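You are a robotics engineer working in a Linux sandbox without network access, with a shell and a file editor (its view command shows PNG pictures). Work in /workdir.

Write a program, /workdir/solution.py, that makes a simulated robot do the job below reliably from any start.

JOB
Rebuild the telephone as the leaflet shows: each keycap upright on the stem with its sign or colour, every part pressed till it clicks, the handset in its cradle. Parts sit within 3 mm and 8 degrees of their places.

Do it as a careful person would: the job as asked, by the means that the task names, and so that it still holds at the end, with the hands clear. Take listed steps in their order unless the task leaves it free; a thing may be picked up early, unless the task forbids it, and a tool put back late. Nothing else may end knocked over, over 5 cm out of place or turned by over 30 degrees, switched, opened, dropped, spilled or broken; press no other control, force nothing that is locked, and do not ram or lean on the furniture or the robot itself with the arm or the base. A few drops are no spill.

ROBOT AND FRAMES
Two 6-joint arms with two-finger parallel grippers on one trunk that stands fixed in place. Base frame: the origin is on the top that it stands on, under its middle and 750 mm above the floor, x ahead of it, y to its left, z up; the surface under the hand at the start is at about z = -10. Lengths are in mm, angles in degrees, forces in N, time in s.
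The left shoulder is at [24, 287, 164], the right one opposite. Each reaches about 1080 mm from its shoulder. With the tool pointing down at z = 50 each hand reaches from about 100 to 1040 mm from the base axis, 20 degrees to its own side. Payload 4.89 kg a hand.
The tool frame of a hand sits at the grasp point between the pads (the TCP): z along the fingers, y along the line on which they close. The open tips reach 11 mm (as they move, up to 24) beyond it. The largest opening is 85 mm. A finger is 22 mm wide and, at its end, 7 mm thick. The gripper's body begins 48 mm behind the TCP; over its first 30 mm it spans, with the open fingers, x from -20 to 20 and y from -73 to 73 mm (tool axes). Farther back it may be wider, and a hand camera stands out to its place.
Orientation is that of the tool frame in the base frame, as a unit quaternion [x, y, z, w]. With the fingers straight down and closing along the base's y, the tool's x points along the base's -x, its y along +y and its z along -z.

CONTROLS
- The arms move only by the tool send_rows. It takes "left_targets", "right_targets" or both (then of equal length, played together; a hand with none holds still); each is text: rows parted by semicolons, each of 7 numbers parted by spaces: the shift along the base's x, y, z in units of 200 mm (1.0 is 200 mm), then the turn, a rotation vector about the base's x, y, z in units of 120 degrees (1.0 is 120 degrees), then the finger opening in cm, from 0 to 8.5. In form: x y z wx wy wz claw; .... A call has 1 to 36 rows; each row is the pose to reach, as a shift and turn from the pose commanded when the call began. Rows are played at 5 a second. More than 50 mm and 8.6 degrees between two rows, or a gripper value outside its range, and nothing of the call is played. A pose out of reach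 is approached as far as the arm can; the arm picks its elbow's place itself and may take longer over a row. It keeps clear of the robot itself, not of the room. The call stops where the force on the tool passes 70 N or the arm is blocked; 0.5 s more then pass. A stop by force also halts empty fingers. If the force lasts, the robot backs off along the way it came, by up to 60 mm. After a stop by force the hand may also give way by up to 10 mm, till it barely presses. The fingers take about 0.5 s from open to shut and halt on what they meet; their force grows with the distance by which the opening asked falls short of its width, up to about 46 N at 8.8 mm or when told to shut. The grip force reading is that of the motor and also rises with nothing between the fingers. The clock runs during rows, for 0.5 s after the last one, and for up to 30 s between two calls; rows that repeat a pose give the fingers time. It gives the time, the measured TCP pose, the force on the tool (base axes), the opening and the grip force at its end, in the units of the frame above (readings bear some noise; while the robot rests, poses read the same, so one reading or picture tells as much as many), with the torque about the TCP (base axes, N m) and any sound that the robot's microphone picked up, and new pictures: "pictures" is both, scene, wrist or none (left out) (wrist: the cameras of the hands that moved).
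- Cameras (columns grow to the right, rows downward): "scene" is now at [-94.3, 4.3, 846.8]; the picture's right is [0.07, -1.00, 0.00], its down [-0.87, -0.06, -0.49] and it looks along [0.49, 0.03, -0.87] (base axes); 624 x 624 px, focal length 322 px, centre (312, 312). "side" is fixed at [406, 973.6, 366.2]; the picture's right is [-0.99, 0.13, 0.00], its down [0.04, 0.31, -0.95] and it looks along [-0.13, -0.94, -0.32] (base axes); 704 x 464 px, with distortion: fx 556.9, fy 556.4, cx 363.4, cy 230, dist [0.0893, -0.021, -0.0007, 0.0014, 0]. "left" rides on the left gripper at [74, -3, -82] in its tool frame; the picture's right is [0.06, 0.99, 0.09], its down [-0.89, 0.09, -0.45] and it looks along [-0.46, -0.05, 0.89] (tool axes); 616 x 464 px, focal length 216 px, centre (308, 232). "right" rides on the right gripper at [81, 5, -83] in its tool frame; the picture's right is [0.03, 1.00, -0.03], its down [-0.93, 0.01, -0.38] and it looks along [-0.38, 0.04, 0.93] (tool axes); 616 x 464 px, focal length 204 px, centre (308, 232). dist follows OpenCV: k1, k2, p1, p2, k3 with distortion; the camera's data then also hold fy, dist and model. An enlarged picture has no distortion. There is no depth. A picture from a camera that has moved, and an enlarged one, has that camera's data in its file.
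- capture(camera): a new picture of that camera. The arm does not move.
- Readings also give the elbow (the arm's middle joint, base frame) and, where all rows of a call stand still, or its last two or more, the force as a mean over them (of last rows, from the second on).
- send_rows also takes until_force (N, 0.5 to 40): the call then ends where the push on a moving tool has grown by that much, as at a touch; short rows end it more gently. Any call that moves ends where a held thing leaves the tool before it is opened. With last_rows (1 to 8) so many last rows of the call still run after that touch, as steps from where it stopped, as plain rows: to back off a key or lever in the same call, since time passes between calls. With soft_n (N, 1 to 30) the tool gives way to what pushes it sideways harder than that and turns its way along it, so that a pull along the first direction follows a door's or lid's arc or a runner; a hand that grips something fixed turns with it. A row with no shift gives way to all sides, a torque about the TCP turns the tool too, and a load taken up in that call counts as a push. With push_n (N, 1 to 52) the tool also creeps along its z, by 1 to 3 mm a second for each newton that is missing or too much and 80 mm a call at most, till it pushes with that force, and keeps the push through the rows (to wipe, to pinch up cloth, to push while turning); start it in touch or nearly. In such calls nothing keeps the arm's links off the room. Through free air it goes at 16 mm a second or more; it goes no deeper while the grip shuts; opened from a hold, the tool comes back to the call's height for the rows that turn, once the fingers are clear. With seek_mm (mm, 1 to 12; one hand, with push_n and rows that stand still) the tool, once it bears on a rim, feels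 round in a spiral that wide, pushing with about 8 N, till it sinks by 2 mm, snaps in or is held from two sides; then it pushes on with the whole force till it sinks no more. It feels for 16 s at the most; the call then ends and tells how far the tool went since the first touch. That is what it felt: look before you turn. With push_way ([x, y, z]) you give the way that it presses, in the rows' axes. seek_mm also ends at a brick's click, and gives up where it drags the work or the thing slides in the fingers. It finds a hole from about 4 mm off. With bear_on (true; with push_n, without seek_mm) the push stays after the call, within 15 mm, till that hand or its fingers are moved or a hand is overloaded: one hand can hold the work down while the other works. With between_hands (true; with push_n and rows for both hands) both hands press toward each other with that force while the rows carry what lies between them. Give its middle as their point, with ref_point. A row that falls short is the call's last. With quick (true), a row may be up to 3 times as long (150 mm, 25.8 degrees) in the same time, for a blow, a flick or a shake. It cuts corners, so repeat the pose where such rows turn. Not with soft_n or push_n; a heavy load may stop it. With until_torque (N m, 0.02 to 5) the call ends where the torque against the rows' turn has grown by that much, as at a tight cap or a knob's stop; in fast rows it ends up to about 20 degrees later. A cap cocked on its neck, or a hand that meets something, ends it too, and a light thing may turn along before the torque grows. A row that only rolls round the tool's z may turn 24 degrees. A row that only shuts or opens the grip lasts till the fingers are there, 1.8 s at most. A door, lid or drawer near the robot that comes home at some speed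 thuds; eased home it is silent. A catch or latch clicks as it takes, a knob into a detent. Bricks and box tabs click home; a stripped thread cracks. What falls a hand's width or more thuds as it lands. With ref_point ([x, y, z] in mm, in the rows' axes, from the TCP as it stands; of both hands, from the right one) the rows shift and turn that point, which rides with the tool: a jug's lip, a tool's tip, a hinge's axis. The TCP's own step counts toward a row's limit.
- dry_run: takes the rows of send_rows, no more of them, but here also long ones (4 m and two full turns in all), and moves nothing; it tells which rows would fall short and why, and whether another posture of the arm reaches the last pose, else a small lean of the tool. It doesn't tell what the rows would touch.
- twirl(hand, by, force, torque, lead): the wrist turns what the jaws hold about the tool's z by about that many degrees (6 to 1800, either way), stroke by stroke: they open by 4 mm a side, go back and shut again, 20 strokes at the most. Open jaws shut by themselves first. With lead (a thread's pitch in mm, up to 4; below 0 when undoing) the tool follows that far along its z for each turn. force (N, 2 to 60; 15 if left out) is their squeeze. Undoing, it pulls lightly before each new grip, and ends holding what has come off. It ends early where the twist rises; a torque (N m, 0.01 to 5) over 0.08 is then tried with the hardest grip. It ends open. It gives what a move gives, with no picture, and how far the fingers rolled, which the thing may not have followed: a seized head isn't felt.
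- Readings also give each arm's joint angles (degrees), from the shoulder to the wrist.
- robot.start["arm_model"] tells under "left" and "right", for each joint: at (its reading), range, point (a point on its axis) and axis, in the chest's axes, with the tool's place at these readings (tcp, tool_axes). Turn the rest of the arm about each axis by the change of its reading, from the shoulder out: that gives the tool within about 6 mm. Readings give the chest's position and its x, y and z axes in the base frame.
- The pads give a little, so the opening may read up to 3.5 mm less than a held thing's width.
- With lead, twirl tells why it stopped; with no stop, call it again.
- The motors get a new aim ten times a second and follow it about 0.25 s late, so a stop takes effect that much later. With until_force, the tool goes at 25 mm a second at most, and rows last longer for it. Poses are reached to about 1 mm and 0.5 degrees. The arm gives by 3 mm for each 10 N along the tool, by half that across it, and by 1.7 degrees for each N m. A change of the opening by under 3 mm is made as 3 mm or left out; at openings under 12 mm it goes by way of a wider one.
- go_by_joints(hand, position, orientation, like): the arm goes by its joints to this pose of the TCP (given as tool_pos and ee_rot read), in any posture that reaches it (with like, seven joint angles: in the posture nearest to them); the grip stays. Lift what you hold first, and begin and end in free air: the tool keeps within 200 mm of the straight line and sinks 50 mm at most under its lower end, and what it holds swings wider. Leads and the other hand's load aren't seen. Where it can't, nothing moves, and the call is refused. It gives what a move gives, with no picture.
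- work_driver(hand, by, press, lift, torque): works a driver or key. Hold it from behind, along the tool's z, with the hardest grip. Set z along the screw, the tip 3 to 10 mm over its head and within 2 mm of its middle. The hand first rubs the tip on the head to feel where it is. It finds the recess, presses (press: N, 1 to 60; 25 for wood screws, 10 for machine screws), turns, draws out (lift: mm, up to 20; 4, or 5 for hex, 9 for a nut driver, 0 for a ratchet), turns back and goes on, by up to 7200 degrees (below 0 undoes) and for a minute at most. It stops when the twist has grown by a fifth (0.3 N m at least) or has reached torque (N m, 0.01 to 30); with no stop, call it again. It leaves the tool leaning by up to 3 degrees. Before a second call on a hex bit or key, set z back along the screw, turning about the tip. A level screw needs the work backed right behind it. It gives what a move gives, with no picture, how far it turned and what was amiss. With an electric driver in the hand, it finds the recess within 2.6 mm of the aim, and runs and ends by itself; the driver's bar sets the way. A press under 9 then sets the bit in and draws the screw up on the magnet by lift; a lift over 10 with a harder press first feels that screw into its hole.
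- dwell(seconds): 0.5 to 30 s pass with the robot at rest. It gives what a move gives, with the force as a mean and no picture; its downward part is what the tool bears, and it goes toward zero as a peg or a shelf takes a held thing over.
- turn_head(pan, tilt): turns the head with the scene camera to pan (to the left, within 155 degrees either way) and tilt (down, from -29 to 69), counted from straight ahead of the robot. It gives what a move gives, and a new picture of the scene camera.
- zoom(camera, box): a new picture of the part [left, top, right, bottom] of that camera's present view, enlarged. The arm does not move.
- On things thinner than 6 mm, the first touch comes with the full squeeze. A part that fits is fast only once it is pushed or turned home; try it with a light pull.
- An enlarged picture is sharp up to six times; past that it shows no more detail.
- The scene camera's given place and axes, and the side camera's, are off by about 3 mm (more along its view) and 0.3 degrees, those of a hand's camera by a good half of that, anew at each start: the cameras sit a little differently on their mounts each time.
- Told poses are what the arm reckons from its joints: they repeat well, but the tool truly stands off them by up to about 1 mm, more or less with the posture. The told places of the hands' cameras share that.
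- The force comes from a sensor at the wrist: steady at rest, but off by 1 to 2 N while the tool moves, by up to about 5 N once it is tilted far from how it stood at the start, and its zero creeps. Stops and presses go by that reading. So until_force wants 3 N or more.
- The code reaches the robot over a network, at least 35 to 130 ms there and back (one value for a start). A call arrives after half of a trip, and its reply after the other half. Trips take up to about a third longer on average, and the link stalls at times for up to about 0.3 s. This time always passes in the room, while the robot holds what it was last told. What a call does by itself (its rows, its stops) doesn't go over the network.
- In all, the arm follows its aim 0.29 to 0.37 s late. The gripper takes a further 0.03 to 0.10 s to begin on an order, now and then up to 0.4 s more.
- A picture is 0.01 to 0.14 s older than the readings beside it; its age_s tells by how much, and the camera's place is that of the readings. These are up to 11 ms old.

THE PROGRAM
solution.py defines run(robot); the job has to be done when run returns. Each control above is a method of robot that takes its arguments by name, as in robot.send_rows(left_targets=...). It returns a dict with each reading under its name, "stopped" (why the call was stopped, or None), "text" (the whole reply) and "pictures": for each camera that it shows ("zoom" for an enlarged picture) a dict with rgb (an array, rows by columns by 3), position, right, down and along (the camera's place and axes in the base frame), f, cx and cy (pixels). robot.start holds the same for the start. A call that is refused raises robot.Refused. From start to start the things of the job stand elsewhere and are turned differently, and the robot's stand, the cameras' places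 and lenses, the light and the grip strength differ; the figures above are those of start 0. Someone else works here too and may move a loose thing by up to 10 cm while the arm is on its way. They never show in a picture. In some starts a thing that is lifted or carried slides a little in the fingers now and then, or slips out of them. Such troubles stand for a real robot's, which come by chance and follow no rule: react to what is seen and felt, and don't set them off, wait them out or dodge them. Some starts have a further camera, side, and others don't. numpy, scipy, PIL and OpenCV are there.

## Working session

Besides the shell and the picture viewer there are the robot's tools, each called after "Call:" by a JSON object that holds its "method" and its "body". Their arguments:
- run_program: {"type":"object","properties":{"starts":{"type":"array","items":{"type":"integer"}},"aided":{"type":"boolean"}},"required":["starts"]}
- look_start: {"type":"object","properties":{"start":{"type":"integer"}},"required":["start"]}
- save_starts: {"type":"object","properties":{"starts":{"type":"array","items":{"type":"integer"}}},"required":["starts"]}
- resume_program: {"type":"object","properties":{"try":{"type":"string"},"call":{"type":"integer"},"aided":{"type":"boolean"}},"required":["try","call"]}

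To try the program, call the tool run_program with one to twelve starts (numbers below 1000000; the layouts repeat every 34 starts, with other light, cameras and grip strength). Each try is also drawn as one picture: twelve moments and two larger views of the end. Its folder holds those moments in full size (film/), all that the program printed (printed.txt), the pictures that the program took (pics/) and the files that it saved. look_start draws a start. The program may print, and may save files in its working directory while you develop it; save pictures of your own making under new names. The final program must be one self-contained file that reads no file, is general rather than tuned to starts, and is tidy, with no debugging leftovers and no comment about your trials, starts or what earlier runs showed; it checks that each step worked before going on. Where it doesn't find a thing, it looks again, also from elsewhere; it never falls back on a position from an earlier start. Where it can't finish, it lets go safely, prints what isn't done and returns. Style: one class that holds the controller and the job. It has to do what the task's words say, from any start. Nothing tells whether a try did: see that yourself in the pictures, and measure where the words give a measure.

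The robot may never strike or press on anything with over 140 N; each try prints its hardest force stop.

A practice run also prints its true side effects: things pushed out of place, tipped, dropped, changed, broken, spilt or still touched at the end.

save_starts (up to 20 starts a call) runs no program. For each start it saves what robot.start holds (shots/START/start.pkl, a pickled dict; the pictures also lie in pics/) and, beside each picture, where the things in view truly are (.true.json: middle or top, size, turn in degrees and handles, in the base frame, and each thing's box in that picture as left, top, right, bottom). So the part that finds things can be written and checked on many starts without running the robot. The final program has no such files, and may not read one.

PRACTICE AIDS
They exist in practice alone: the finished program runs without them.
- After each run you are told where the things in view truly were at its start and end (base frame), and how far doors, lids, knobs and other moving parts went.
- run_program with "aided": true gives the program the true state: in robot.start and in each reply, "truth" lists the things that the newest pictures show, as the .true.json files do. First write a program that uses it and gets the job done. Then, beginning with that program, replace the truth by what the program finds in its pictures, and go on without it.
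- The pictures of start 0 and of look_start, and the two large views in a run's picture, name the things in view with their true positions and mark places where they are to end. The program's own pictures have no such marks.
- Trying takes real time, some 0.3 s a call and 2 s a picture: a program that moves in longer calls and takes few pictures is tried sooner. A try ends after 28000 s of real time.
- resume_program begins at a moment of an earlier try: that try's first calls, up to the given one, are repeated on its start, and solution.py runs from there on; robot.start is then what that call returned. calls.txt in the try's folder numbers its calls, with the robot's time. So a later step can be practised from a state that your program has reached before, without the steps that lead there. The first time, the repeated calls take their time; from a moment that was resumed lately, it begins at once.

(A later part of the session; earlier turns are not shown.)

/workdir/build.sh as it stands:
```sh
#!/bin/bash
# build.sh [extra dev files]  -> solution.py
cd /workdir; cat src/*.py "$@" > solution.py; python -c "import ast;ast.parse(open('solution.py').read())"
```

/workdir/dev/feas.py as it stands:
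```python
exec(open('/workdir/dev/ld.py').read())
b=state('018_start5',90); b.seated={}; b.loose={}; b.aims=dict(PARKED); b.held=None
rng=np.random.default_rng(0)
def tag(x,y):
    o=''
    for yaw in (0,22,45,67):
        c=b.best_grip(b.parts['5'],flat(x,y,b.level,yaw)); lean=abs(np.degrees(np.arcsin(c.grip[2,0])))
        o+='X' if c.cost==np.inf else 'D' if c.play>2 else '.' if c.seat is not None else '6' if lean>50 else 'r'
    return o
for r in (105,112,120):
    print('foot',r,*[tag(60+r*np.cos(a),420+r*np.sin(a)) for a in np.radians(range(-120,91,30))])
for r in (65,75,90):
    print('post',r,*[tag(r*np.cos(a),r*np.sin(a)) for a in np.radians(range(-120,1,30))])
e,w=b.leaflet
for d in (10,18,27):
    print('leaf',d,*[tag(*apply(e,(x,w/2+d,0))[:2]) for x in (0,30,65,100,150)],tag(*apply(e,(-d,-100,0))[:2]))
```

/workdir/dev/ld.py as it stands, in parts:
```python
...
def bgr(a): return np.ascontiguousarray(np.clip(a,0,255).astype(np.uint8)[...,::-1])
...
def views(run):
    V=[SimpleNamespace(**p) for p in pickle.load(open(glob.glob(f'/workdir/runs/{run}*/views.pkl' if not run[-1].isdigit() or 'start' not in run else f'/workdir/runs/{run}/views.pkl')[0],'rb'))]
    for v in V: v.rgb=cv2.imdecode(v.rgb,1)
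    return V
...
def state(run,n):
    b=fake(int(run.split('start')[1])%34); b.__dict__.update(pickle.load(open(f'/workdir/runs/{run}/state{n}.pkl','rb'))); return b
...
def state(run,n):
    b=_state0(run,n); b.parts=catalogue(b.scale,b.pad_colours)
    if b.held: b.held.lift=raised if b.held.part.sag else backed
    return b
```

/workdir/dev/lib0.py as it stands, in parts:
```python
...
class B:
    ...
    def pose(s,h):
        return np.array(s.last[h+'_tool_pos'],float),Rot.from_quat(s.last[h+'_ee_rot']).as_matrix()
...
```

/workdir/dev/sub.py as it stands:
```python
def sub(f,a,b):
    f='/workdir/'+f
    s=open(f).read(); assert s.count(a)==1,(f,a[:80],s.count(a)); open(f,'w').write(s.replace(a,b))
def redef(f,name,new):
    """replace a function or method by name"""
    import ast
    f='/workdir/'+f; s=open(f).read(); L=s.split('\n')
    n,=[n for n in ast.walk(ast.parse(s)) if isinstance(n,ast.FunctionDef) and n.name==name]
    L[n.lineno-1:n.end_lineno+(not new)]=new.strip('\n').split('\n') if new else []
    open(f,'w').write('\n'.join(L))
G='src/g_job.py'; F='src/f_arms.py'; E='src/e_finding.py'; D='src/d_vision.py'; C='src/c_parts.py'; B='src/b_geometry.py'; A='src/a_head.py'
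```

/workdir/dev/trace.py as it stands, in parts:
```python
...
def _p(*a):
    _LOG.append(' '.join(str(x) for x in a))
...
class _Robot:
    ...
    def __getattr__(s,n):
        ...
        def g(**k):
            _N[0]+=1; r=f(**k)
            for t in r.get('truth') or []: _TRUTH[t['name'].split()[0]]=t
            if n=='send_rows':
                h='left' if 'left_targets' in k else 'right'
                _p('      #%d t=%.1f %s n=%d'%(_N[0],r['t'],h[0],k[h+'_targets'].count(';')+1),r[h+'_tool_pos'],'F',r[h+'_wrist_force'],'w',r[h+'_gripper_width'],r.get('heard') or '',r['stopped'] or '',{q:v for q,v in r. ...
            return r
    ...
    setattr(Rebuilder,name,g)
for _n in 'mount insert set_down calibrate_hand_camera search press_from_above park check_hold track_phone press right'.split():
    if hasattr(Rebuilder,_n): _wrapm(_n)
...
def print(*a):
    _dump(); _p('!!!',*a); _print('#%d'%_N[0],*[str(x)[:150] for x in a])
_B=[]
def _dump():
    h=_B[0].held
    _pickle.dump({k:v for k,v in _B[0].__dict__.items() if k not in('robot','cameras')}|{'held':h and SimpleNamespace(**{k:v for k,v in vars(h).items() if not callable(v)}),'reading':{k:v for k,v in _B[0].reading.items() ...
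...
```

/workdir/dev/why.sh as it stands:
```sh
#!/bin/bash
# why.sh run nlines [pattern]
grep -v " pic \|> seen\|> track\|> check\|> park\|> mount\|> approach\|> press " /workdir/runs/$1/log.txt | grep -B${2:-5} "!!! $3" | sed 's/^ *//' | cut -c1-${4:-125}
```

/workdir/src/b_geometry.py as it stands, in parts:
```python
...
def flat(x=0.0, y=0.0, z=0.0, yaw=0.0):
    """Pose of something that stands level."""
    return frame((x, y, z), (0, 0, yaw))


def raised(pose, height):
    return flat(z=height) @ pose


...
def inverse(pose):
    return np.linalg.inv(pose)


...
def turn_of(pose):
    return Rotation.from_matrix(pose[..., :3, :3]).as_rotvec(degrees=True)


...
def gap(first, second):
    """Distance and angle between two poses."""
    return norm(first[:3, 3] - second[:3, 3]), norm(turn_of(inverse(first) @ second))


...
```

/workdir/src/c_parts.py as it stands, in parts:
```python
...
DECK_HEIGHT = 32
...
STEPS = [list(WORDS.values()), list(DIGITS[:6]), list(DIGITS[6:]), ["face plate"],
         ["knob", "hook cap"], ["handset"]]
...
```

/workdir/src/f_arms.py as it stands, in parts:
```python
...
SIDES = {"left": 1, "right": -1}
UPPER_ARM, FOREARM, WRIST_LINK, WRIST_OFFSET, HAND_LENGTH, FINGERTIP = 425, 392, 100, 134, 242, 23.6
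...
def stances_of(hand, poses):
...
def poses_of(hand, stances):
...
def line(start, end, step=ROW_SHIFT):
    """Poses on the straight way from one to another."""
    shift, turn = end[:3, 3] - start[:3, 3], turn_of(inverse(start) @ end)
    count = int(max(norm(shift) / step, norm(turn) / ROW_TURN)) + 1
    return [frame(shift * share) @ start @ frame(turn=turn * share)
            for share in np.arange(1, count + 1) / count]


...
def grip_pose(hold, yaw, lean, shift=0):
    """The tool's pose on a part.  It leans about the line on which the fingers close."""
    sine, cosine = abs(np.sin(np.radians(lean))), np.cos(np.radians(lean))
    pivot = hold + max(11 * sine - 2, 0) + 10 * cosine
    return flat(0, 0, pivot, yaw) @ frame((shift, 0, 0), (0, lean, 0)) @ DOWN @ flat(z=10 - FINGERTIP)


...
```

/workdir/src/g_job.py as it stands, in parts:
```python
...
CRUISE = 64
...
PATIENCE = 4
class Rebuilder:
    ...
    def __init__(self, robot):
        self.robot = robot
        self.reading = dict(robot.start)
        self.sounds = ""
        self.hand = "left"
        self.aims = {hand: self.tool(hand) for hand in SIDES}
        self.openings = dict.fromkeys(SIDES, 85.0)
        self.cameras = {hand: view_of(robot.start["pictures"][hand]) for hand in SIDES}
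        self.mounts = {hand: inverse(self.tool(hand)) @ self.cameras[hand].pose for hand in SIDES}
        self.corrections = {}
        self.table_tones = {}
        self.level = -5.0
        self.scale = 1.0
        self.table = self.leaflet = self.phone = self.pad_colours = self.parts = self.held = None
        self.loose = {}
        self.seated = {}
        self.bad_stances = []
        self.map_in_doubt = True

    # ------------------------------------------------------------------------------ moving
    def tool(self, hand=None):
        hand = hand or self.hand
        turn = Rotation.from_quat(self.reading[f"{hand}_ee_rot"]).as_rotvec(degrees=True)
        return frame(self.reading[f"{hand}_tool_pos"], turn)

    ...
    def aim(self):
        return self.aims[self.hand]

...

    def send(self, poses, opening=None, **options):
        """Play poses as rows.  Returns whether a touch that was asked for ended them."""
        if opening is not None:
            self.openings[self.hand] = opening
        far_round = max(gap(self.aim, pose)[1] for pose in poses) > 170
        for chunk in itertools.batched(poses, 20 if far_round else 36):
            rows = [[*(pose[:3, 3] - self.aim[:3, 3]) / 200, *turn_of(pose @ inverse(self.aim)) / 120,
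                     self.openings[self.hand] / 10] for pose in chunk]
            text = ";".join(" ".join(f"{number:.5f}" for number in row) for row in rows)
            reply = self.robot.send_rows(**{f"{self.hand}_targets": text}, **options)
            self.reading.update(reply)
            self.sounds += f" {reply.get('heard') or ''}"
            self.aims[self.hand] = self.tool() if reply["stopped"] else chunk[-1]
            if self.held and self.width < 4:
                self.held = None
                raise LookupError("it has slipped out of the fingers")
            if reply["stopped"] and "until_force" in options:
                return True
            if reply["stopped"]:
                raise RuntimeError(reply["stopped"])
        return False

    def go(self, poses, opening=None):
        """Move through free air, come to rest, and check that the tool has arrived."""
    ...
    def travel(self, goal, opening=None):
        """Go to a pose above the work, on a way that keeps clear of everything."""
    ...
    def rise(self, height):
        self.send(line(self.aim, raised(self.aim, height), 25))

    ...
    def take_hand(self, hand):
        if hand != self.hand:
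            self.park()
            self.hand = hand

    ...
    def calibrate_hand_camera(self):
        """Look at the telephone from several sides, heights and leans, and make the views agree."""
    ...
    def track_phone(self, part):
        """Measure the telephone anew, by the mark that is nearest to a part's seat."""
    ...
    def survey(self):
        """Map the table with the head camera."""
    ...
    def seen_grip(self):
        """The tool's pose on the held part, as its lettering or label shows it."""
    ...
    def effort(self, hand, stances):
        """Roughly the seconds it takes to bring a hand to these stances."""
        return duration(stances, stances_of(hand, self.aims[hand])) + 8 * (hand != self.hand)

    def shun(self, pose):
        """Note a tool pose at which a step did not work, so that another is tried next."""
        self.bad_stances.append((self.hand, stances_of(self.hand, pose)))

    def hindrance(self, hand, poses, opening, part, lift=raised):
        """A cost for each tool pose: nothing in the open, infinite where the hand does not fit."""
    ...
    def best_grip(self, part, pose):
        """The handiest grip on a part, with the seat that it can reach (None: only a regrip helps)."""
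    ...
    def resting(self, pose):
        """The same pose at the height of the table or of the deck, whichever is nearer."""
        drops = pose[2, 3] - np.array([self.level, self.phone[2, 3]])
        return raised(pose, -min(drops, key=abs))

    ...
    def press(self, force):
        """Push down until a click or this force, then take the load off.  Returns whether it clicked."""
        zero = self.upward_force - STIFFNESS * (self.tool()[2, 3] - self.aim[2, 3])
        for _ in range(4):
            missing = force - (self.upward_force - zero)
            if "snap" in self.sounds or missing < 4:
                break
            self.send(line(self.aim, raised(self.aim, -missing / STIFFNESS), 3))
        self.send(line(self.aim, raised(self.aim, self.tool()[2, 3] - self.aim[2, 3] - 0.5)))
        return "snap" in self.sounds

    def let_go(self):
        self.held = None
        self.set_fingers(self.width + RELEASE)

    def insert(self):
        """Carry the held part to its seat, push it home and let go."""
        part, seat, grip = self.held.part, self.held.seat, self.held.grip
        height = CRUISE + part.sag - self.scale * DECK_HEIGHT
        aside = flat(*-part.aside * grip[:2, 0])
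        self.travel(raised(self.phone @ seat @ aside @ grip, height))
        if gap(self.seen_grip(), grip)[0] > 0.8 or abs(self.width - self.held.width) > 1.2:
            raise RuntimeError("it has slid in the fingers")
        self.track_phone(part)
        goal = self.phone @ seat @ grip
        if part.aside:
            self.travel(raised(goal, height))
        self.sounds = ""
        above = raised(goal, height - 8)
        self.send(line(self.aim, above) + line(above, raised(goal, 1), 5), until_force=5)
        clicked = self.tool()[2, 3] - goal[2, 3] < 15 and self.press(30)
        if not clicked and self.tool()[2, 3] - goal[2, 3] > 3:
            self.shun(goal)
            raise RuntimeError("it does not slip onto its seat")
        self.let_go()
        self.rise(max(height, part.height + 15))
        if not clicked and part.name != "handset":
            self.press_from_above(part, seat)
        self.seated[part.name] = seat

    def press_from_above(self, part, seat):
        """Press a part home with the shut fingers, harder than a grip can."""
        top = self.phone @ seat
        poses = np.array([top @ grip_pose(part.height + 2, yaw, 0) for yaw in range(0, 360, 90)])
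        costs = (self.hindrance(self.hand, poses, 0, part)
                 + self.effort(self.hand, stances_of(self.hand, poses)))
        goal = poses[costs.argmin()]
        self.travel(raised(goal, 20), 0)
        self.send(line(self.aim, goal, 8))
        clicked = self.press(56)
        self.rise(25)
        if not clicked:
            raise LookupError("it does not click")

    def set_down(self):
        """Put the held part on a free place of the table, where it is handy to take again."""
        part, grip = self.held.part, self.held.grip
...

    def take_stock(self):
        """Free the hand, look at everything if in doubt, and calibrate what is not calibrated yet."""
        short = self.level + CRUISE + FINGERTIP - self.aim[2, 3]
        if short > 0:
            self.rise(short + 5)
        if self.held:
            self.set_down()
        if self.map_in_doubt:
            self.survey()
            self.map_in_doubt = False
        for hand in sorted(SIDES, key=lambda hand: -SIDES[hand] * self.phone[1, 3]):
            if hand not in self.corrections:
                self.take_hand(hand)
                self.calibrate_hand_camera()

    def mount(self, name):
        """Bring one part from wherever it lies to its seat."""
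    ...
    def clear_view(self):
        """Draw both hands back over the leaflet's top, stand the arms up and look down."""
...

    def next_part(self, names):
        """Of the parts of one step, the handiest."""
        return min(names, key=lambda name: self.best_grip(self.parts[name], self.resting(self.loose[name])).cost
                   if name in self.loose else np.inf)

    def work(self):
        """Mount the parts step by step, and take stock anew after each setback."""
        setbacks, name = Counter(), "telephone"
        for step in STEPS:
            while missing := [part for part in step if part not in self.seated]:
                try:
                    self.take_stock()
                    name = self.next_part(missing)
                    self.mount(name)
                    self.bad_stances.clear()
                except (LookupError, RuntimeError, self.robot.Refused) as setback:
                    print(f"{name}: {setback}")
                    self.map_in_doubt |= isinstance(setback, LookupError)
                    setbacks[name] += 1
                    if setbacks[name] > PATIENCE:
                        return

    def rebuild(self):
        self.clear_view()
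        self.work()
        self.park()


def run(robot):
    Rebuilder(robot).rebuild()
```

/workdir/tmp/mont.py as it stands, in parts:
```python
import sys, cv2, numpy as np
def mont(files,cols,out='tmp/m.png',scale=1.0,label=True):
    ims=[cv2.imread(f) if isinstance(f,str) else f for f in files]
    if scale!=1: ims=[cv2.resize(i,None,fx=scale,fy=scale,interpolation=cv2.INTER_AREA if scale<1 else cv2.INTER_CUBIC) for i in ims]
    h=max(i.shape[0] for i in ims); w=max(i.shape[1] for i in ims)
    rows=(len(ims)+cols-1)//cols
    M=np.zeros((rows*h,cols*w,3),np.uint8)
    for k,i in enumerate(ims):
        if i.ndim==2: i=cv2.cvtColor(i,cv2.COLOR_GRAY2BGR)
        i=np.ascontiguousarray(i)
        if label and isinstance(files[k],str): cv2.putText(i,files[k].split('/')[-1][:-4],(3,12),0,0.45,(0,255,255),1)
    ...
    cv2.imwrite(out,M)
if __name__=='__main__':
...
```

Call:
{"method": "run_program", "body": {"starts": [0], "aided": true}}

```text
start 0: the program ran to its end; ended at 68 s after 52 calls; force stops 0; side effects: tel red is still touched; picture: runs/019_start0/film.png
truly, at the start (base frame, mm): telephone base middle [316.0, 115.0, 10.0], turned -87.0 degrees; washed handset middle [453.0, 411.0, 7.0], turned -177.0 degrees; one keycap middle [259.0, 357.0, -3.0], turned 57.0 degrees; two keycap middle [171.0, 416.0, -3.0], turned -175.0 degrees; three keycap middle [411.0, -35.0, -3.0], turned -83.0 degrees; four keycap middle [196.0, 345.0, -3.0], turned 63.0 degrees; five keycap middle [179.0, 114.0, -3.0], turned -23.0 degrees; six keycap middle [467.0, -46.0, -3.0], turned -5.0 degrees; seven keycap middle [279.0, -202.0, -3.0], turned 145.0 degrees; eight keycap middle [138.0, 22.0, -3.0], turned -39.0 degrees; nine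 keycap middle [284.0, 315.0, -3.0], turned -89.0 degrees; star keycap middle [151.0, 288.0, -3.0], turned 52.0 degrees; zero keycap middle [267.0, -29.0, -3.0], turned -37.0 degrees; hash keycap middle [330.0, 447.0, -3.0], turned 140.0 degrees; help keycap middle [224.0, -44.0, -3.0], turned -146.0 degrees; reception keycap middle [96.0, 242.0, -3.0], turned -123.0 degrees
truly, at the end (base frame, mm): telephone base middle [316.0, 115.0, 10.0], turned -87.0 degrees; washed handset middle [453.0, 411.0, 7.0], turned -177.0 degrees; one keycap middle [259.0, 357.0, -3.0], turned 57.0 degrees; two keycap middle [171.0, 416.0, -3.0], turned -175.0 degrees; three keycap middle [411.0, -35.0, -3.0], turned -83.0 degrees; four keycap middle [196.0, 345.0, -3.0], turned 63.0 degrees; five keycap middle [179.0, 114.0, -3.0], turned -23.0 degrees; six keycap middle [467.0, -46.0, -3.0], turned -5.0 degrees; seven keycap middle [279.0, -202.0, -3.0], turned 145.0 degrees; eight keycap middle [138.0, 22.0, -3.0], turned -39.0 degrees; nine keycap middle [284.0, 315.0, -3.0], turned -89.0 degrees; star keycap middle [151.0, 288.0, -3.0], turned 52.0 degrees; zero keycap middle [267.0, -29.0, -3.0], turned -37.0 degrees; hash keycap middle [330.0, 447.0, -3.0], turned 140.0 degrees; help keycap middle [374.0, 123.0, 29.0], turned -87.0 degrees; reception keycap middle [96.0, 242.0, -3.0], turned -123.0 degrees
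#51 off (2.5, 0) stop at [-0.14  0.08  5.9 ]
,'DESK','3'): b.mount(n)
                                  ~~~~~~~^^^
  File "solution.py", line 1359, in g
    r=f(s,*a,**k)
  File "solution.py", line 1280, in mount
    return self.insert()
           ~~~~~~~~~~~^^
  File "solution.py", line 1405, in _ins
    s.send([s.aim]*2,seek_mm=4,push_n=28,push_way=[0,0,-1])
    ~~~~~~^^^^^^^^^^^^^^^^^^^^^^^^^^^^^^^^^^^^^^^^^^^^^^^^^
  File "solution.py", line 845, in send
    raise RuntimeError(reply["stopped"])
RuntimeError: stopped in row 2 (right hand): it sank and bears again, or is held from two sides; the commanded pose is now the measured one

seated 0 t=68 real=55 cpu=5
```

```bash
cd /workdir && sed -i 's/lean=abs(np.degrees(np.arcsin(c.grip\[2,0\])))/lean=c.cost<np.inf and abs(np.degrees(np.arcsin(c.grip[2,0])))/' dev/feas.py && python dev/feas.py && python - <<'E'
exec(open('dev/sub.py').read())
sub(G,'''reply["stopped"] and "until_force" in options:''','''reply["stopped"] and options:''')
redef(G,'insert','''
    def insert(self):
        """Carry the held part to its seat, push it home and let go."""
        part, seat, grip = self.held.part, self.held.seat, self.held.grip
        height = CRUISE + part.sag - self.scale * DECK_HEIGHT
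        aside = flat(*-part.aside * grip[:2, 0])
        self.travel(raised(self.phone @ seat @ aside @ grip, height))
        if gap(self.seen_grip(), grip)[0] > 0.8 or abs(self.width - self.held.width) > 1.2:
            raise RuntimeError("it has slid in the fingers")
        self.track_phone(part)
        goal = self.phone @ seat @ grip
        if part.aside:
            self.travel(raised(goal, height))
        self.sounds = ""
        above = raised(goal, height - 8)
        self.send(line(self.aim, above) + line(above, raised(goal, 1), 5), until_force=5)
        if 4.5 < self.height_over(goal) < 15:
            self.send([self.aim] * 2, seek_mm=4, push_n=15, push_way=[0, 0, -1])
        clicked = self.height_over(goal) < 15 and self.press(30)
        if not clicked and self.height_over(goal) > 3:
            self.shun(goal)
            raise RuntimeError("it does not slip onto its seat")
        self.let_go()
        self.rise(max(height, part.height + 15))
        if not clicked or "pop" in self.sounds:
            self.press_from_above(part, seat)
        self.seated[part.name] = seat
''')
redef(G,'press_from_above','''
    def press_from_above(self, part, seat):
        """Feel with the shut fingers that a part lies on its seat, and press harder than a grip can."""
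        poses = self.phone @ seat @ [grip_pose(part.height, yaw, 0) for yaw in range(0, 360, 90)]
        costs = (self.hindrance(self.hand, poses, 0, part)
                 + self.effort(self.hand, stances_of(self.hand, poses)))
        goal = poses[costs.argmin()]
        self.travel(raised(goal, 25), 0)
        self.sounds = ""
        self.send(line(self.aim, raised(goal, -5), 4), until_force=6)
        clicks = part.name != "handset"
        home = abs(self.height_over(goal)) < (4 if clicks else 2) and (not clicks or self.press(56))
        self.rise(25)
        if not home:
            raise LookupError("it is not home")
''')
sub(G,'''    def send(self, poses''','''    def height_over(self, pose):
        return self.tool()[2, 3] - pose[2, 3]

    def send(self, poses''')
sub(G,"STIFFNESS * (self.tool()[2, 3] - self.aim[2, 3])","STIFFNESS * self.height_over(self.aim)")
sub(G,"self.tool()[2, 3] - self.aim[2, 3] - 0.5","self.height_over(self.aim) - 0.5")
redef(G,'take_stock','''
    def free_hand(self):
        """Lift the hand clear of the work, and put down what it holds."""
        short = self.level + CRUISE + FINGERTIP - self.aim[2, 3]
        if short > 0:
            self.rise(short + 5)
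        if self.held:
            self.set_down()

    def take_stock(self):
        """Look at everything if in doubt, and calibrate what is not calibrated yet."""
        if "scene" not in self.cameras:
            self.clear_view()
        if self.map_in_doubt:
            self.survey()
            self.map_in_doubt = False
        for hand in sorted(SIDES, key=lambda hand: -SIDES[hand] * self.phone[1, 3]):
            if hand not in self.corrections:
                self.take_hand(hand)
                self.calibrate_hand_camera()
''')
redef(G,'next_part','''
    def next_part(self, names):
        """Of the parts of one step, the handiest; one that keeps failing has to wait."""
        def cost(name):
            if name not in self.loose:
                return np.inf
            return self.best_grip(self.parts[name], self.resting(self.loose[name])).cost

        return min(names, key=lambda name: (self.setbacks[name] // 3, cost(name)))
''')
redef(G,'work','''
    def work(self):
        """Mount the parts step by step, and take stock anew after each setback."""
        name = "telephone"
        for step in STEPS:
            while missing := [part for part in step if part not in self.seated]:
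                try:
                    self.free_hand()
                    self.take_stock()
                    name = self.next_part(missing)
                    self.mount(name)
                    self.bad_stances.clear()
                except self.mishaps as mishap:
                    print(f"{name}: {mishap}")
                    self.map_in_doubt |= isinstance(mishap, LookupError)
                    self.setbacks[name] += 1
                    if self.setbacks[name] > PATIENCE:
                        return
''')
redef(G,'rebuild','''
    def rebuild(self):
        """Do the job, leave both arms standing clear with empty hands, and report."""
        self.work()
        for action in (self.free_hand, self.park):
            try:
                action()
            except self.mishaps as mishap:
                print(f"{self.hand} arm: {mishap}")
        missing = [name for step in STEPS for name in step if name not in self.seated]
        print(f"Not mounted: {', '.join(missing)}." if missing else "The telephone is rebuilt.")
''')
sub(G,"        self.bad_stances = []\n","        self.bad_stances = []\n        self.setbacks = Counter()\n")
sub(G,"        self.robot = robot\n","        self.robot = robot\n        self.mishaps = LookupError, RuntimeError, robot.Refused\n")
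sub('dev/trace.py',"""    _dump(); _p('!!!',*a);""","""    if 'rebuilt' in str(a[0]): return
    _dump(); _p('!!!',*a);""")
sub('dev/trace.py',"[str(x)[:150] for x in a]","[str(x)[:90] for x in a]")
sub('dev/trace.py',"'allow' not in q and","'allow' not in q and 'so far' not in q and")
E
./build.sh dev/trace.py
```

```text
foot 105 XXDD .XXX XDDX XXDD .XXX XDDX XXDD .XXX
foot 112 DD.. ..D. ...D .D.. ..D. D..D DD.. ..D.
foot 120 .6.. .... .... .... .... ...6 r6.. ..6.
post 65 XXDX rDXD X.DX XXD. .DXD
post 75 D.rX .... .... .... ..r.
post 90 ...D .... .... .... ....
leaf 10 D..D XXXr .6rr .... .... .DXD
leaf 18 ...D .DD. ..r. .... .... ....
leaf 27 .... .... .... .... .... ....
```

Call:
{"method": "run_program", "body": {"starts": [3,4,5,6,7,8], "aided": true}}

```text
start 3: the program ran to its end; ended at 615 s after 432 calls; force stops 0; side effects: none; picture: runs/020_start3/film.png
truly, at the start (base frame, mm): telephone base middle [322.0, 10.0, 15.0], turned -95.0 degrees; washed handset middle [233.0, 432.0, 12.0], turned -65.0 degrees; one keycap middle [281.0, -230.0, 2.0], turned -86.0 degrees; two keycap middle [454.0, -244.0, 2.0], turned -18.0 degrees; three keycap middle [328.0, 150.0, 2.0], turned -174.0 degrees; four keycap middle [231.0, -127.0, 2.0], turned 85.0 degrees; five keycap middle [306.0, -157.0, 2.0], turned 20.0 degrees; six keycap middle [269.0, 164.0, 2.0], turned -162.0 degrees; seven keycap middle [113.0, -94.0, 2.0], turned -118.0 degrees; eight keycap middle [392.0, 293.0, 2.0], turned 47.0 degrees; nine keycap middle [174.0, -124.0, 2.0], turned 62.0 degrees; star keycap middle [127.0, 78.0, 2.0], turned -20.0 degrees; zero keycap middle [311.0, 203.0, 2.0], turned 47.0 degrees; hash keycap middle [227.0, 302.0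, 2.0], turned -86.0 degrees; help keycap middle [149.0, 246.0, 2.0], turned -42.0 degrees; reception keycap middle [135.0, -46.0, 2.0], turned -111.0 degrees
truly, at the end (base frame, mm): telephone base middle [315.0, 27.0, 15.0], turned -103.0 degrees; washed handset middle [331.0, 94.0, 43.0], turned 77.0 degrees; one keycap middle [312.0, 23.0, 33.0], turned -102.0 degrees; two keycap middle [305.0, -7.0, 33.0], turned -102.0 degrees; three keycap middle [299.0, -37.0, 33.0], turned -102.0 degrees; four keycap middle [288.0, 28.0, 33.0], turned -103.0 degrees; five keycap middle [281.0, -2.0, 33.0], turned -103.0 degrees; six keycap middle [275.0, -31.0, 33.0], turned -102.0 degrees; seven keycap middle [264.0, 34.0, 33.0], turned -102.0 degrees; eight keycap middle [258.0, 4.0, 33.0], turned -102.0 degrees; nine keycap middle [251.0, -26.0, 33.0], turned -102.0 degrees; star keycap middle [241.0, 39.0, 33.0], turned -103.0 degrees; zero keycap middle [234.0, 9.0, 33.0], turned -102.0 degrees; hash keycap middle [227.0, -21.0, 33.0], turned -103.0 degrees; help keycap middle [370.0, 20.0, 33.0], turned -103.0 degrees; reception keycap middle [364.0, -6.0, 33.0], turned -102.0 degrees
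#79 MAID: it has slid in the fingers
#326 hook cap: the arm fell short
#351 handset: it does not slip onto its seat
#364 handset: the telephone is not where it was
#393 handset: the fingers did not close on it squarely
seated 20 t=615 real=549 cpu=29

start 4: the program ran to its end; ended at 783 s after 766 calls; force stops 0; side effects: none; picture: runs/020_start4/film.png
truly, at the start (base frame, mm): telephone base middle [297.0, 10.0, 16.0], turned 15.0 degrees; washed handset middle [231.0, 369.0, 13.0], turned -91.0 degrees; one keycap middle [256.0, -358.0, 2.0], turned -78.0 degrees; two keycap middle [431.0, -270.0, 2.0], turned -143.0 degrees; three keycap middle [247.0, 199.0, 2.0], turned 23.0 degrees; four keycap middle [429.0, 263.0, 2.0], turned 129.0 degrees; five keycap middle [224.0, 148.0, 2.0], turned -175.0 degrees; six keycap middle [197.0, 256.0, 2.0], turned -19.0 degrees; seven keycap middle [153.0, -46.0, 2.0], turned -128.0 degrees; eight keycap middle [150.0, -155.0, 2.0], turned 68.0 degrees; nine keycap middle [393.0, 181.0, 2.0], turned -7.0 degrees; star keycap middle [321.0, -205.0, 2.0], turned 50.0 degrees; zero keycap middle [310.0, -170.0, 2.0], turned -43.0 degrees; hash keycap middle [135.0, 19.0, 2.0], turned -82.0 degrees; help keycap middle [11.0, 99.0, 2.0], turned -15.0 degrees; reception keycap middle [169.0, 206.0, 2.0], turned 48.0 degrees
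truly, at the end (base frame, mm): telephone base middle [291.0, 2.0, 16.0], turned 14.0 degrees; washed handset middle [231.0, 369.0, 13.0], turned -91.0 degrees; one keycap middle [297.0, 1.0, 35.0], turned 15.0 degrees; two keycap middle [329.0, 9.0, 35.0], turned 14.0 degrees; three keycap middle [361.0, 18.0, 35.0], turned 14.0 degrees; four keycap middle [303.0, -24.0, 35.0], turned 14.0 degrees; five keycap middle [335.0, -16.0, 35.0], turned 14.0 degrees; six keycap middle [367.0, -8.0, 35.0], turned 15.0 degrees; seven keycap middle [309.0, -50.0, 35.0], turned 14.0 degrees; eight keycap middle [342.0, -42.0, 35.0], turned 14.0 degrees; nine keycap middle [374.0, -34.0, 35.0], turned 14.0 degrees; star keycap middle [316.0, -76.0, 35.0], turned 14.0 degrees; zero keycap middle [348.0, -68.0, 35.0], turned 15.0 degrees; hash keycap middle [380.0, -59.0, 35.0], turned 14.0 degrees; help keycap middle [271.0, 59.0, 35.0], turned 13.0 degrees; reception keycap middle [299.0, 66.0, 35.0], turned 14.0 degrees
#47 FOOD: the fingers did not close on it squarely
#302 #: it has slid in the fingers
#473 handset: it is nowhere to be seen
#598 handset: it is nowhere to be seen
#723 handset: it is nowhere to be seen
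#744 handset: it is not where it was
#765 handset: it is not where it was
#766 Not mounted: handset.
seated 19 t=783 real=776 cpu=76

start 5: the program ran to its end; ended at 614 s after 372 calls; force stops 0; side effects: none; picture: runs/020_start5/film.png
truly, at the start (base frame, mm): telephone base middle [285.0, 81.0, 14.0], turned -103.0 degrees; washed handset middle [421.0, 350.0, 11.0], turned -10.0 degrees; one keycap middle [32.0, -156.0, 1.0], turned 167.0 degrees; two keycap middle [285.0, 434.0, 1.0], turned -4.0 degrees; three keycap middle [400.0, 528.0, 1.0], turned 89.0 degrees; four keycap middle [19.0, -77.0, 1.0], turned 130.0 degrees; five keycap middle [190.0, -164.0, 1.0], turned -40.0 degrees; six keycap middle [369.0, -127.0, 1.0], turned -177.0 degrees; seven keycap middle [319.0, -75.0, 1.0], turned -134.0 degrees; eight keycap middle [120.0, 40.0, 1.0], turned -17.0 degrees; nine keycap middle [243.0, 361.0, 1.0], turned 13.0 degrees; star keycap middle [156.0, -60.0, 1.0], turned -73.0 degrees; zero keycap middle [246.0, 244.0, 1.0], turned -100.0 degrees; hash keycap middle [252.0, 295.0, 1.0], turned -40.0 degrees; help keycap middle [243.0, -190.0, 1.0], turned -159.0 degrees; reception keycap middle [323.0, 269.0, 1.0], turned -39.0 degrees
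truly, at the end (base frame, mm): telephone base middle [287.0, 80.0, 14.0], turned -104.0 degrees; washed handset middle [303.0, 147.0, 42.0], turned 76.0 degrees; one keycap middle [284.0, 76.0, 32.0], turned -103.0 degrees; two keycap middle [277.0, 46.0, 32.0], turned -103.0 degrees; three keycap middle [270.0, 17.0, 32.0], turned -104.0 degrees; four keycap middle [260.0, 82.0, 32.0], turned -105.0 degrees; five keycap middle [253.0, 52.0, 32.0], turned -104.0 degrees; six keycap middle [246.0, 22.0, 32.0], turned -103.0 degrees; seven keycap middle [237.0, 87.0, 32.0], turned -104.0 degrees; eight keycap middle [230.0, 58.0, 32.0], turned -103.0 degrees; nine keycap middle [222.0, 28.0, 32.0], turned -104.0 degrees; star keycap middle [213.0, 93.0, 32.0], turned -103.0 degrees; zero keycap middle [206.0, 63.0, 32.0], turned -103.0 degrees; hash keycap middle [199.0, 34.0, 32.0], turned -103.0 degrees; help keycap middle [342.0, 72.0, 32.0], turned -104.0 degrees; reception keycap middle [335.0, 46.0, 32.0], turned -103.0 degrees
#298 face plate: it has slid in the fingers
seated 20 t=614 real=524 cpu=31

start 6: the program ran to its end; ended at 634 s after 414 calls; force stops 0; side effects: none; picture: runs/020_start6/film.png
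truly, at the start (base frame, mm): telephone base middle [341.0, -48.0, 16.0], turned -84.0 degrees; washed handset middle [257.0, 311.0, 13.0], turned -72.0 degrees; one keycap middle [316.0, 226.0, 3.0], turned 110.0 degrees; two keycap middle [364.0, -256.0, 3.0], turned 19.0 degrees; three keycap middle [264.0, -280.0, 3.0], turned 98.0 degrees; four keycap middle [284.0, 193.0, 3.0], turned -37.0 degrees; five keycap middle [253.0, 139.0, 3.0], turned -39.0 degrees; six keycap middle [423.0, 357.0, 3.0], turned 147.0 degrees; seven keycap middle [129.0, -82.0, 3.0], turned -100.0 degrees; eight keycap middle [321.0, -261.0, 3.0], turned -161.0 degrees; nine keycap middle [141.0, -330.0, 3.0], turned 82.0 degrees; star keycap middle [303.0, -200.0, 3.0], turned 129.0 degrees; zero keycap middle [57.0, 246.0, 3.0], turned -63.0 degrees; hash keycap middle [204.0, 117.0, 3.0], turned -90.0 degrees; help keycap middle [369.0, 146.0, 3.0], turned 16.0 degrees; reception keycap middle [147.0, 29.0, 3.0], turned -113.0 degrees
truly, at the end (base frame, mm): telephone base middle [326.0, -41.0, 16.0], turned -86.0 degrees; washed handset middle [321.0, 25.0, 43.0], turned 94.0 degrees; one keycap middle [325.0, -46.0, 33.0], turned -85.0 degrees; two keycap middle [327.0, -76.0, 33.0], turned -87.0 degrees; three keycap middle [329.0, -106.0, 33.0], turned -85.0 degrees; four keycap middle [301.0, -48.0, 33.0], turned -86.0 degrees; five keycap middle [303.0, -78.0, 33.0], turned -86.0 degrees; six keycap middle [306.0, -107.0, 33.0], turned -85.0 degrees; seven keycap middle [278.0, -50.0, 33.0], turned -86.0 degrees; eight keycap middle [280.0, -79.0, 33.0], turned -86.0 degrees; nine keycap middle [282.0, -109.0, 33.0], turned -85.0 degrees; star keycap middle [254.0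, -51.0, 33.0], turned -86.0 degrees; hash keycap middle [258.0, -111.0, 33.0], turned -86.0 degrees; help keycap middle [380.0, -33.0, 33.0], turned -86.0 degrees; reception keycap middle [382.0, -59.0, 33.0], turned -86.0 degrees; housekeeping keycap middle [384.0, -85.0, 33.0], turned -86.0 degrees
#58 FOOD: the arm fell short
#357 handset: it does not slip onto its seat
#359 handset: the arm fell short
#372 handset: the telephone is not where it was
seated 20 t=634 real=586 cpu=33

start 7: the program ran to its end; ended at 1270 s after 1160 calls; force stops 0; side effects: none; picture: runs/020_start7/film.png
truly, at the start (base frame, mm): telephone base middle [312.0, -13.0, 15.0], turned -90.0 degrees; washed handset middle [241.0, 355.0, 12.0], turned -10.0 degrees; one keycap middle [298.0, 185.0, 1.0], turned -152.0 degrees; two keycap middle [247.0, -277.0, 1.0], turned 174.0 degrees; three keycap middle [439.0, 161.0, 1.0], turned 53.0 degrees; four keycap middle [208.0, 200.0, 1.0], turned 107.0 degrees; five keycap middle [94.0, -244.0, 1.0], turned -41.0 degrees; six keycap middle [137.0, -221.0, 1.0], turned -8.0 degrees; seven keycap middle [323.0, 387.0, 1.0], turned 94.0 degrees; eight keycap middle [112.0, -66.0, 1.0], turned -89.0 degrees; nine keycap middle [339.0, -238.0, 1.0], turned 132.0 degrees; star keycap middle [323.0, 236.0, 1.0], turned 61.0 degrees; zero keycap middle [132.0, 230.0, 1.0], turned 51.0 degrees; hash keycap middle [455.0, -165.0, 1.0], turned 159.0 degrees; help keycap middle [97.0, 107.0, 1.0], turned 167.0 degrees; reception keycap middle [29.0, 106.0, 1.0], turned -140.0 degrees
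truly, at the end (base frame, mm): telephone base middle [298.0, -14.0, 15.0], turned -97.0 degrees; washed handset middle [309.0, 63.0, 46.0], turned -97.0 degrees; one keycap middle [295.0, -19.0, 35.0], turned -98.0 degrees; two keycap middle [291.0, -53.0, 35.0], turned -97.0 degrees; three keycap middle [286.0, -87.0, 35.0], turned -97.0 degrees; four keycap middle [268.0, -15.0, 35.0], turned -98.0 degrees; five keycap middle [263.0, -49.0, 35.0], turned -97.0 degrees; six keycap middle [259.0, -83.0, 35.0], turned -96.0 degrees; seven keycap middle [241.0, -11.0, 35.0], turned -97.0 degrees; eight keycap middle [236.0, -46.0, 35.0], turned -97.0 degrees; nine keycap middle [232.0, -80.0, 35.0], turned -98.0 degrees; star keycap middle [214.0, -8.0, 35.0], turned -97.0 degrees; zero keycap middle [209.0, -42.0, 35.0], turned -97.0 degrees; hash keycap middle [205.0, -76.0, 35.0], turned -98.0 degrees; help keycap middle [360.0, -16.0, 35.0], turned -98.0 degrees; reception keycap middle [357.0, -46.0, 35.0], turned -97.0 degrees
#379 face plate: it is nowhere to be seen
#503 face plate: it is nowhere to be seen
#587 face plate: it has slid in the fingers
#609 knob: the arm fell short
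#616 knob: the telephone is not where it was
#682 handset: the arm fell short
#787 handset: it is nowhere to be seen
#911 handset: it is nowhere to be seen
#1035 handset: it is nowhere to be seen
#1159 handset: it is nowhere to be seen
#1160 Not mounted: handset.
seated 19 t=1270 real=1269 cpu=141

start 8: the program ran to its end; ended at 659 s after 488 calls; force stops 0; side effects: none; picture: runs/020_start8/film.png
truly, at the start (base frame, mm): telephone base middle [343.0, -14.0, 14.0], turned 8.0 degrees; washed handset middle [299.0, 376.0, 11.0], turned 172.0 degrees; one keycap middle [375.0, -315.0, 0.0], turned -127.0 degrees; two keycap middle [101.0, 70.0, 0.0], turned -26.0 degrees; three keycap middle [368.0, -275.0, 0.0], turned 18.0 degrees; four keycap middle [371.0, 164.0, 0.0], turned -19.0 degrees; five keycap middle [301.0, 203.0, 0.0], turned -100.0 degrees; six keycap middle [157.0, 116.0, 0.0], turned -8.0 degrees; seven keycap middle [221.0, -326.0, 0.0], turned -49.0 degrees; eight keycap middle [129.0, 39.0, 0.0], turned 86.0 degrees; nine keycap middle [282.0, -338.0, 0.0], turned 8.0 degrees; star keycap middle [431.0, 424.0, 0.0], turned -134.0 degrees; zero keycap middle [182.0, -97.0, 0.0], turned 154.0 degrees; hash keycap middle [28.0, 180.0, 0.0], turned 37.0 degrees; help keycap middle [221.0, -284.0, 0.0], turned 176.0 degrees; reception keycap middle [130.0, -176.0, 0.0], turned 84.0 degrees
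truly, at the end (base frame, mm): telephone base middle [336.0, -11.0, 14.0], turned 8.0 degrees; washed handset middle [260.0, -22.0, 45.0], turned -172.0 degrees; one keycap middle [342.0, -13.0, 34.0], turned 8.0 degrees; two keycap middle [375.0, -8.0, 34.0], turned 9.0 degrees; three keycap middle [409.0, -3.0, 34.0], turned 8.0 degrees; four keycap middle [346.0, -40.0, 34.0], turned 8.0 degrees; five keycap middle [379.0, -35.0, 34.0], turned 8.0 degrees; six keycap middle [413.0, -30.0, 34.0], turned 9.0 degrees; seven keycap middle [350.0, -67.0, 34.0], turned 8.0 degrees; eight keycap middle [383.0, -62.0, 34.0], turned 8.0 degrees; nine keycap middle [417.0, -57.0, 34.0], turned 8.0 degrees; star keycap middle [353.0, -93.0, 34.0], turned 9.0 degrees; zero keycap middle [387.0, -88.0, 34.0], turned -172.0 degrees; hash keycap middle [421.0, -84.0, 34.0], turned -172.0 degrees; help keycap middle [322.0, 49.0, 34.0], turned 8.0 degrees; reception keycap middle [352.0, 53.0, 34.0], turned 8.0 degrees
#282 face plate: it is not where it was
#451 handset: it is nowhere to be seen
seated 20 t=659 real=597 cpu=39
```

```bash
cd /workdir; rm -rf runs/01*/pics runs/00*/pics; for r in 3 6 7; do grep -B2 "fell short" runs/020_start$r/log.txt | grep -v "^--" | sed 's/^ *//; s/hand out of reach, approached as far as the arm can//' | cut -c1-210; done; dev/why.sh 020_start3 14 "handset: it does" 170;  dev/why.sh 020_start6 14 "handset: it does" 170
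```

```text
> approach hook cap
#326 t=471.4 r n=18 [422.1, 159.2, 81.1] F [0.5, -0.5, 0.5] w 24.3   
!!! hook cap: the arm fell short
> approach FOOD
#58 t=89.8 l n=10 [90.8, -147.8, 82.3] F [-0.3, 0.4, -0.6] w 21.6   
!!! FOOD: the arm fell short
> set_down
#359 t=559.2 r n=5 [348.4, 117.5, 137.2] F [0.1, 0.7, -1.5] w 29.6   
!!! handset: the arm fell short
> approach knob
#609 t=753.8 r n=9 [349.3, -308.6, 82.2] F [-0.4, 0.7, 0.0] w 28.1   
!!! knob: the arm fell short
> press_from_above handset
#682 t=880.2 r n=3 [310.9, 61.4, 106.9] F [-0.6, -0.4, -0.5] w 0.0   
!!! handset: the arm fell short
fit_outline (233.7 432.3 -3.5|114.2) d(1.0 -0.8 0.0|-0.6) 0.58
< approach right w 30.5 lean -0 cost 18.8 direct True
> pick
#345 t=503.5 r n=6 [233.4, 432.1, 36.7] F [0.5, 0.4, 1.0] w 39.5   
#346 t=505.0 r n=2 [233.4, 432.0, 36.9] F [0.1, 0.0, 0.6] w 30.4   
< seen_grip (0.4 -0.0 40.4|-90.0) d0.0
#347 t=506.7 r n=5 [233.9, 431.9, 140.2] F [2.4, -0.2, -1.9] w 30.8   
< pick held (0.4 -0.0 40.4|-90.0)
> insert
#348 t=509.6 r n=11 [276.3, 86.4, 140.7] F [0.1, 0.4, -0.5] w 30.8   
< seen_grip (0.4 -0.0 40.4|-90.0) d0.0
fit_outline (310.9 -21.7 27.1|-97.6) d(0.3 -3.8 0.0|-2.2) 1.00
#350 t=511.2 r n=4 [325.9, 81.6, 141.1] F [-0.4, 0.6, -0.5] w 30.8   
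#351 t=513.2 r n=14 [326.0, 81.1, 115.8] F [0.6, 0.8, -0.7] w 30.4  stopped in row 7 (right hand): the force on the tool changed by as much as was asked; the commanded po
!!! handset: it does not slip onto its seat
#348 t=526.0 r n=2 [256.8, 311.1, 37.8] F [0.0, 1.3, -0.2] w 29.6   
< seen_grip (0.2 0.0 39.7|-90.0) d0.0
#349 t=527.7 r n=5 [256.9, 310.6, 142.1] F [0.3, 0.7, -1.3] w 29.6   
< pick held (0.2 0.0 39.7|-90.0)
> insert
#350 t=530.4 r n=10 [278.6, 18.2, 141.7] F [0.5, 1.3, -0.9] w 29.6   
< seen_grip (0.2 0.0 39.7|-90.0) d0.0
fit_outline (335.5 -75.0 27.9|-82.7) d(-2.9 -1.7 0.0|1.3) 1.00
#352 t=531.9 r n=4 [324.8, 25.9, 141.5] F [-0.1, 0.7, -1.0] w 29.6   
#353 t=535.8 r n=15 [324.3, 26.1, 73.9] F [0.1, 0.7, -1.1] w 29.6  stopped in row 15 (right hand): the force on the tool changed by as much as was asked; the commanded po
#354 t=553.1 r n=2 [322.5, 25.0, 72.0] F [-6.5, 1.7, 7.0] w 29.6   {'the right tool went since the first touch': [-2.0, -1.3, -1.4]}
#355 t=554.7 r n=5 [322.6, 25.0, 71.9] F [-10.9, -3.9, 35.8] w 29.6   
#356 t=555.6 r n=1 [322.6, 25.1, 71.8] F [-11.8, -5.1, 43.3] w 29.6   
#357 t=556.5 r n=1 [322.6, 25.0, 71.9] F [-5.9, 2.7, 11.3] w 29.6   
!!! handset: it does not slip onto its seat
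```

```bash
cd /workdir && python - <<'E'
exec(open('/workdir/dev/ld.py').read())
for r,n in (('020_start3',326),('020_start6',58),('020_start7',609),('020_start7',682)):
    b=state(r,n); h,st=b.bad_stances[-1]; g=poses_of(h,st)[0]; print(r,st,(b.tool()-g)[:3,3],turn_of(b.tool()@inverse(g)))
ims=[]
for r,ns in (('020_start3',(344,349,363)),('020_start6',(346,351,371))):
    ims+=[bgr(v.rgb*1.5) for v in views(r) if v.n in ns or v.n+1 in ns[2:] or v.n-1 in ns[2:]][:3]
mont(ims,3,scale=0.7)
E
sed -n '/> mount face/,/> mount handset/p' runs/020_start6/log.txt | grep -v " pic \|> seen\|> track\|> park\|> approach\|> press 30\|> pick\|< pick\|> insert" | sed 's/^ *//' | cut -c1-110
```

```text
> mount face plate
#290 t=418.9 l n=9 [361.5, -401.4, 91.5] F [-0.8, 0.9, -1.1] w 23.9   
fit_outline (361.5 -405.0 -1.9|97.8) d(-3.1 0.6 0.0|-0.4) 0.91
fit_outline (361.4 -404.5 -1.9|97.8) d(0.5 0.0 0.0|-0.1) 1.00
< approach left w 14.9 lean -0 cost 10.8 direct True
#292 t=420.9 l n=6 [361.4, -404.3, 28.2] F [-0.8, 0.1, -0.5] w 23.9   
#293 t=422.2 l n=2 [361.5, -404.4, 28.4] F [0.0, 0.2, 0.7] w 14.8   
fit_outline (360.9 -404.3 -1.9|97.7) d(0.3 0.6 0.0|-0.5) 1.00
< seen_grip (0.2 -0.6 30.3|0.5) d0.6
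#295 t=423.7 l n=4 [361.4, -404.2, 121.9] F [-0.5, 0.5, -1.6] w 14.8   
#296 t=428.5 l n=20 [364.7, -28.9, 122.3] F [-0.7, 0.4, -1.4] w 14.8   
#297 t=430.0 l n=4 [353.6, 3.4, 122.0] F [-1.0, -0.4, -1.2] w 14.8   
fit_outline (353.8 3.6 91.7|-83.9) d(-0.4 -0.4 0.0|-0.1) 1.00
< seen_grip (-0.2 -0.2 30.3|0.6) d0.6
fit_outline (336.3 -78.7 27.9|-84.0) d(-0.8 0.7 0.0|-0.0) 0.74
#300 t=431.6 l n=4 [363.3, -75.8, 121.7] F [-0.5, 1.0, -1.7] w 14.8   
#301 t=435.4 l n=13 [364.0, -75.9, 59.8] F [-0.2, -0.1, 0.1] w 14.8  stopped in row 13 (left hand): the force 
#302 t=436.8 l n=4 [364.2, -76.0, 59.2] F [-1.9, 1.0, 22.2] w 14.8   
#303 t=437.7 l n=1 [364.4, -76.0, 58.3] F [-3.0, 3.3, 26.6] w 14.8 snap  
#304 t=438.6 l n=1 [364.4, -76.0, 58.3] F [2.2, -3.5, 1.1] w 14.8   
#305 t=440.4 l n=2 [364.4, -76.0, 58.3] F [-1.2, 0.1, -0.4] w 18.7   
#306 t=441.7 l n=3 [363.5, -74.9, 121.9] F [-1.0, 0.4, -1.5] w 18.7   
> mount hook cap
#307 t=447.9 l n=20 [282.9, -272.6, 100.4] F [-0.6, 0.6, -0.7] w 23.7   
#308 t=451.0 l n=12 [207.7, -368.3, 89.7] F [-0.4, 0.3, -0.3] w 23.7   
fit_outline (207.1 -370.6 -1.9|119.4) d(-1.3 2.4 0.0|-0.6) 0.82
< approach left w 14.9 lean -0 cost 7.4 direct True
#310 t=453.1 l n=6 [207.0, -370.3, 25.7] F [-0.7, 0.6, -0.2] w 23.7   
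#311 t=454.3 l n=2 [207.0, -370.3, 25.9] F [-0.5, 0.4, 0.2] w 14.8   
< seen_grip (-0.1 0.0 27.8|-90.0) d0.0
#312 t=455.6 l n=3 [207.0, -370.0, 89.6] F [-0.7, 0.5, -0.7] w 14.8   
#313 t=458.9 l n=13 [306.9, 20.6, 89.7] F [-0.8, 0.0, -0.9] w 14.8   
< seen_grip (-0.1 0.0 27.8|-90.0) d0.0
fit_outline (335.7 -78.6 27.9|-84.0) d(-0.2 -0.6 0.0|-0.0) 1.00
#315 t=460.2 l n=3 [326.8, 22.7, 89.7] F [-0.9, 1.0, -0.9] w 14.8   
#316 t=462.9 l n=7 [327.0, 22.4, 57.4] F [-1.2, 0.7, -0.1] w 14.8  stopped in row 7 (left hand): the force on 
#317 t=464.3 l n=4 [326.9, 22.3, 56.0] F [-7.2, 3.0, 24.3] w 14.8 snap  
#318 t=465.2 l n=1 [326.8, 22.3, 56.0] F [-1.6, 1.0, 2.9] w 14.8   
#319 t=466.5 l n=2 [326.8, 22.3, 54.9] F [-0.8, -0.1, -0.7] w 18.5   
#320 t=467.5 l n=2 [326.6, 22.6, 90.0] F [-1.6, 0.2, -1.2] w 18.5   
> mount knob
#321 t=474.5 l n=20 [-73.8, 175.7, 704.6] F [-0.8, 0.0, -0.9] w 18.5   
route via 1
#322 t=480.1 r n=23 [129.7, 289.6, 90.1] F [0.5, 0.1, -0.5] w 25.2   
fit_outline (127.2 292.0 -1.9|-172.8) d(1.5 -2.9 0.0|-13.0) 0.81
#324 t=482.9 r n=5 [129.2, 270.7, 90.6] F [0.5, 0.9, -0.1] w 25.5   
fit_outline (127.0 291.7 -1.9|-155.3) d(0.2 0.3 0.0|17.5) 0.68
#326 t=485.8 r n=5 [127.1, 291.5, 90.3] F [0.3, 0.5, -0.2] w 25.5   
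fit_outline (127.2 291.9 -1.9|159.6) d(-0.3 -0.1 0.0|-45.2) 0.84
#328 t=488.8 r n=5 [130.5, 271.2, 90.3] F [-0.1, 0.5, 0.0] w 25.5   
fit_outline (127.0 291.7 -1.9|177.1) d(0.1 0.3 0.0|17.5) 0.66
#330 t=491.7 r n=5 [126.6, 291.9, 89.7] F [0.6, 0.6, 0.2] w 25.5   
fit_outline (127.0 291.9 -1.9|-176.6) d(0.1 -0.2 0.0|6.3) 0.90
< approach right w 16.8 lean -0 cost 14.8 direct True
#332 t=494.8 r n=6 [127.1, 292.2, 26.0] F [0.0, 0.3, -0.6] w 25.2   
#333 t=496.1 r n=2 [127.1, 292.2, 26.1] F [-0.1, 0.3, -0.7] w 16.9   
< seen_grip (0.1 -0.0 28.0|120.0) d0.0
#334 t=497.3 r n=3 [127.0, 291.7, 89.7] F [0.4, 1.1, -0.7] w 16.9   
#335 t=500.8 r n=14 [424.2, -49.7, 90.2] F [0.0, 1.0, 0.0] w 16.9   
< seen_grip (0.1 0.0 28.0|120.0) d0.0
fit_outline (337.5 -77.8 27.9|-84.0) d(-0.7 1.9 0.0|-0.0) 0.93
#337 t=502.1 r n=3 [422.7, -68.3, 89.8] F [-0.2, 1.1, 0.0] w 16.9   
#338 t=504.5 r n=7 [423.2, -68.2, 60.5] F [0.6, 0.5, 0.5] w 16.9  stopped in row 7 (right hand): the force on 
#339 t=513.0 r n=2 [421.6, -65.3, 57.0] F [-0.4, 0.4, 1.7] w 16.9  stopped in row 2 (right hand): it sank and 
#340 t=514.4 r n=4 [421.8, -65.1, 56.7] F [-6.5, -3.3, 25.8] w 16.9   
#341 t=515.3 r n=1 [421.3, -64.9, 56.0] F [-8.1, -4.6, 29.8] w 16.9 snap  
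#342 t=516.2 r n=1 [421.3, -65.0, 56.0] F [0.4, 0.2, 0.2] w 16.4   
#343 t=517.4 r n=2 [421.3, -65.0, 55.9] F [0.0, 0.9, 0.1] w 20.0   
#344 t=518.5 r n=2 [421.2, -65.2, 89.8] F [-0.2, 0.7, -0.2] w 20.0   
> mount handsetTraceback (most recent call last):
  File "<stdin>", line 3, in <module>
  File "<string>", line 54, in state
  File "<string>", line 51, in state
  File "<string>", line 48, in fake
  File "<string>", line 790, in __init__
AttributeError: 'types.SimpleNamespace' object has no attribute 'Refused'
```

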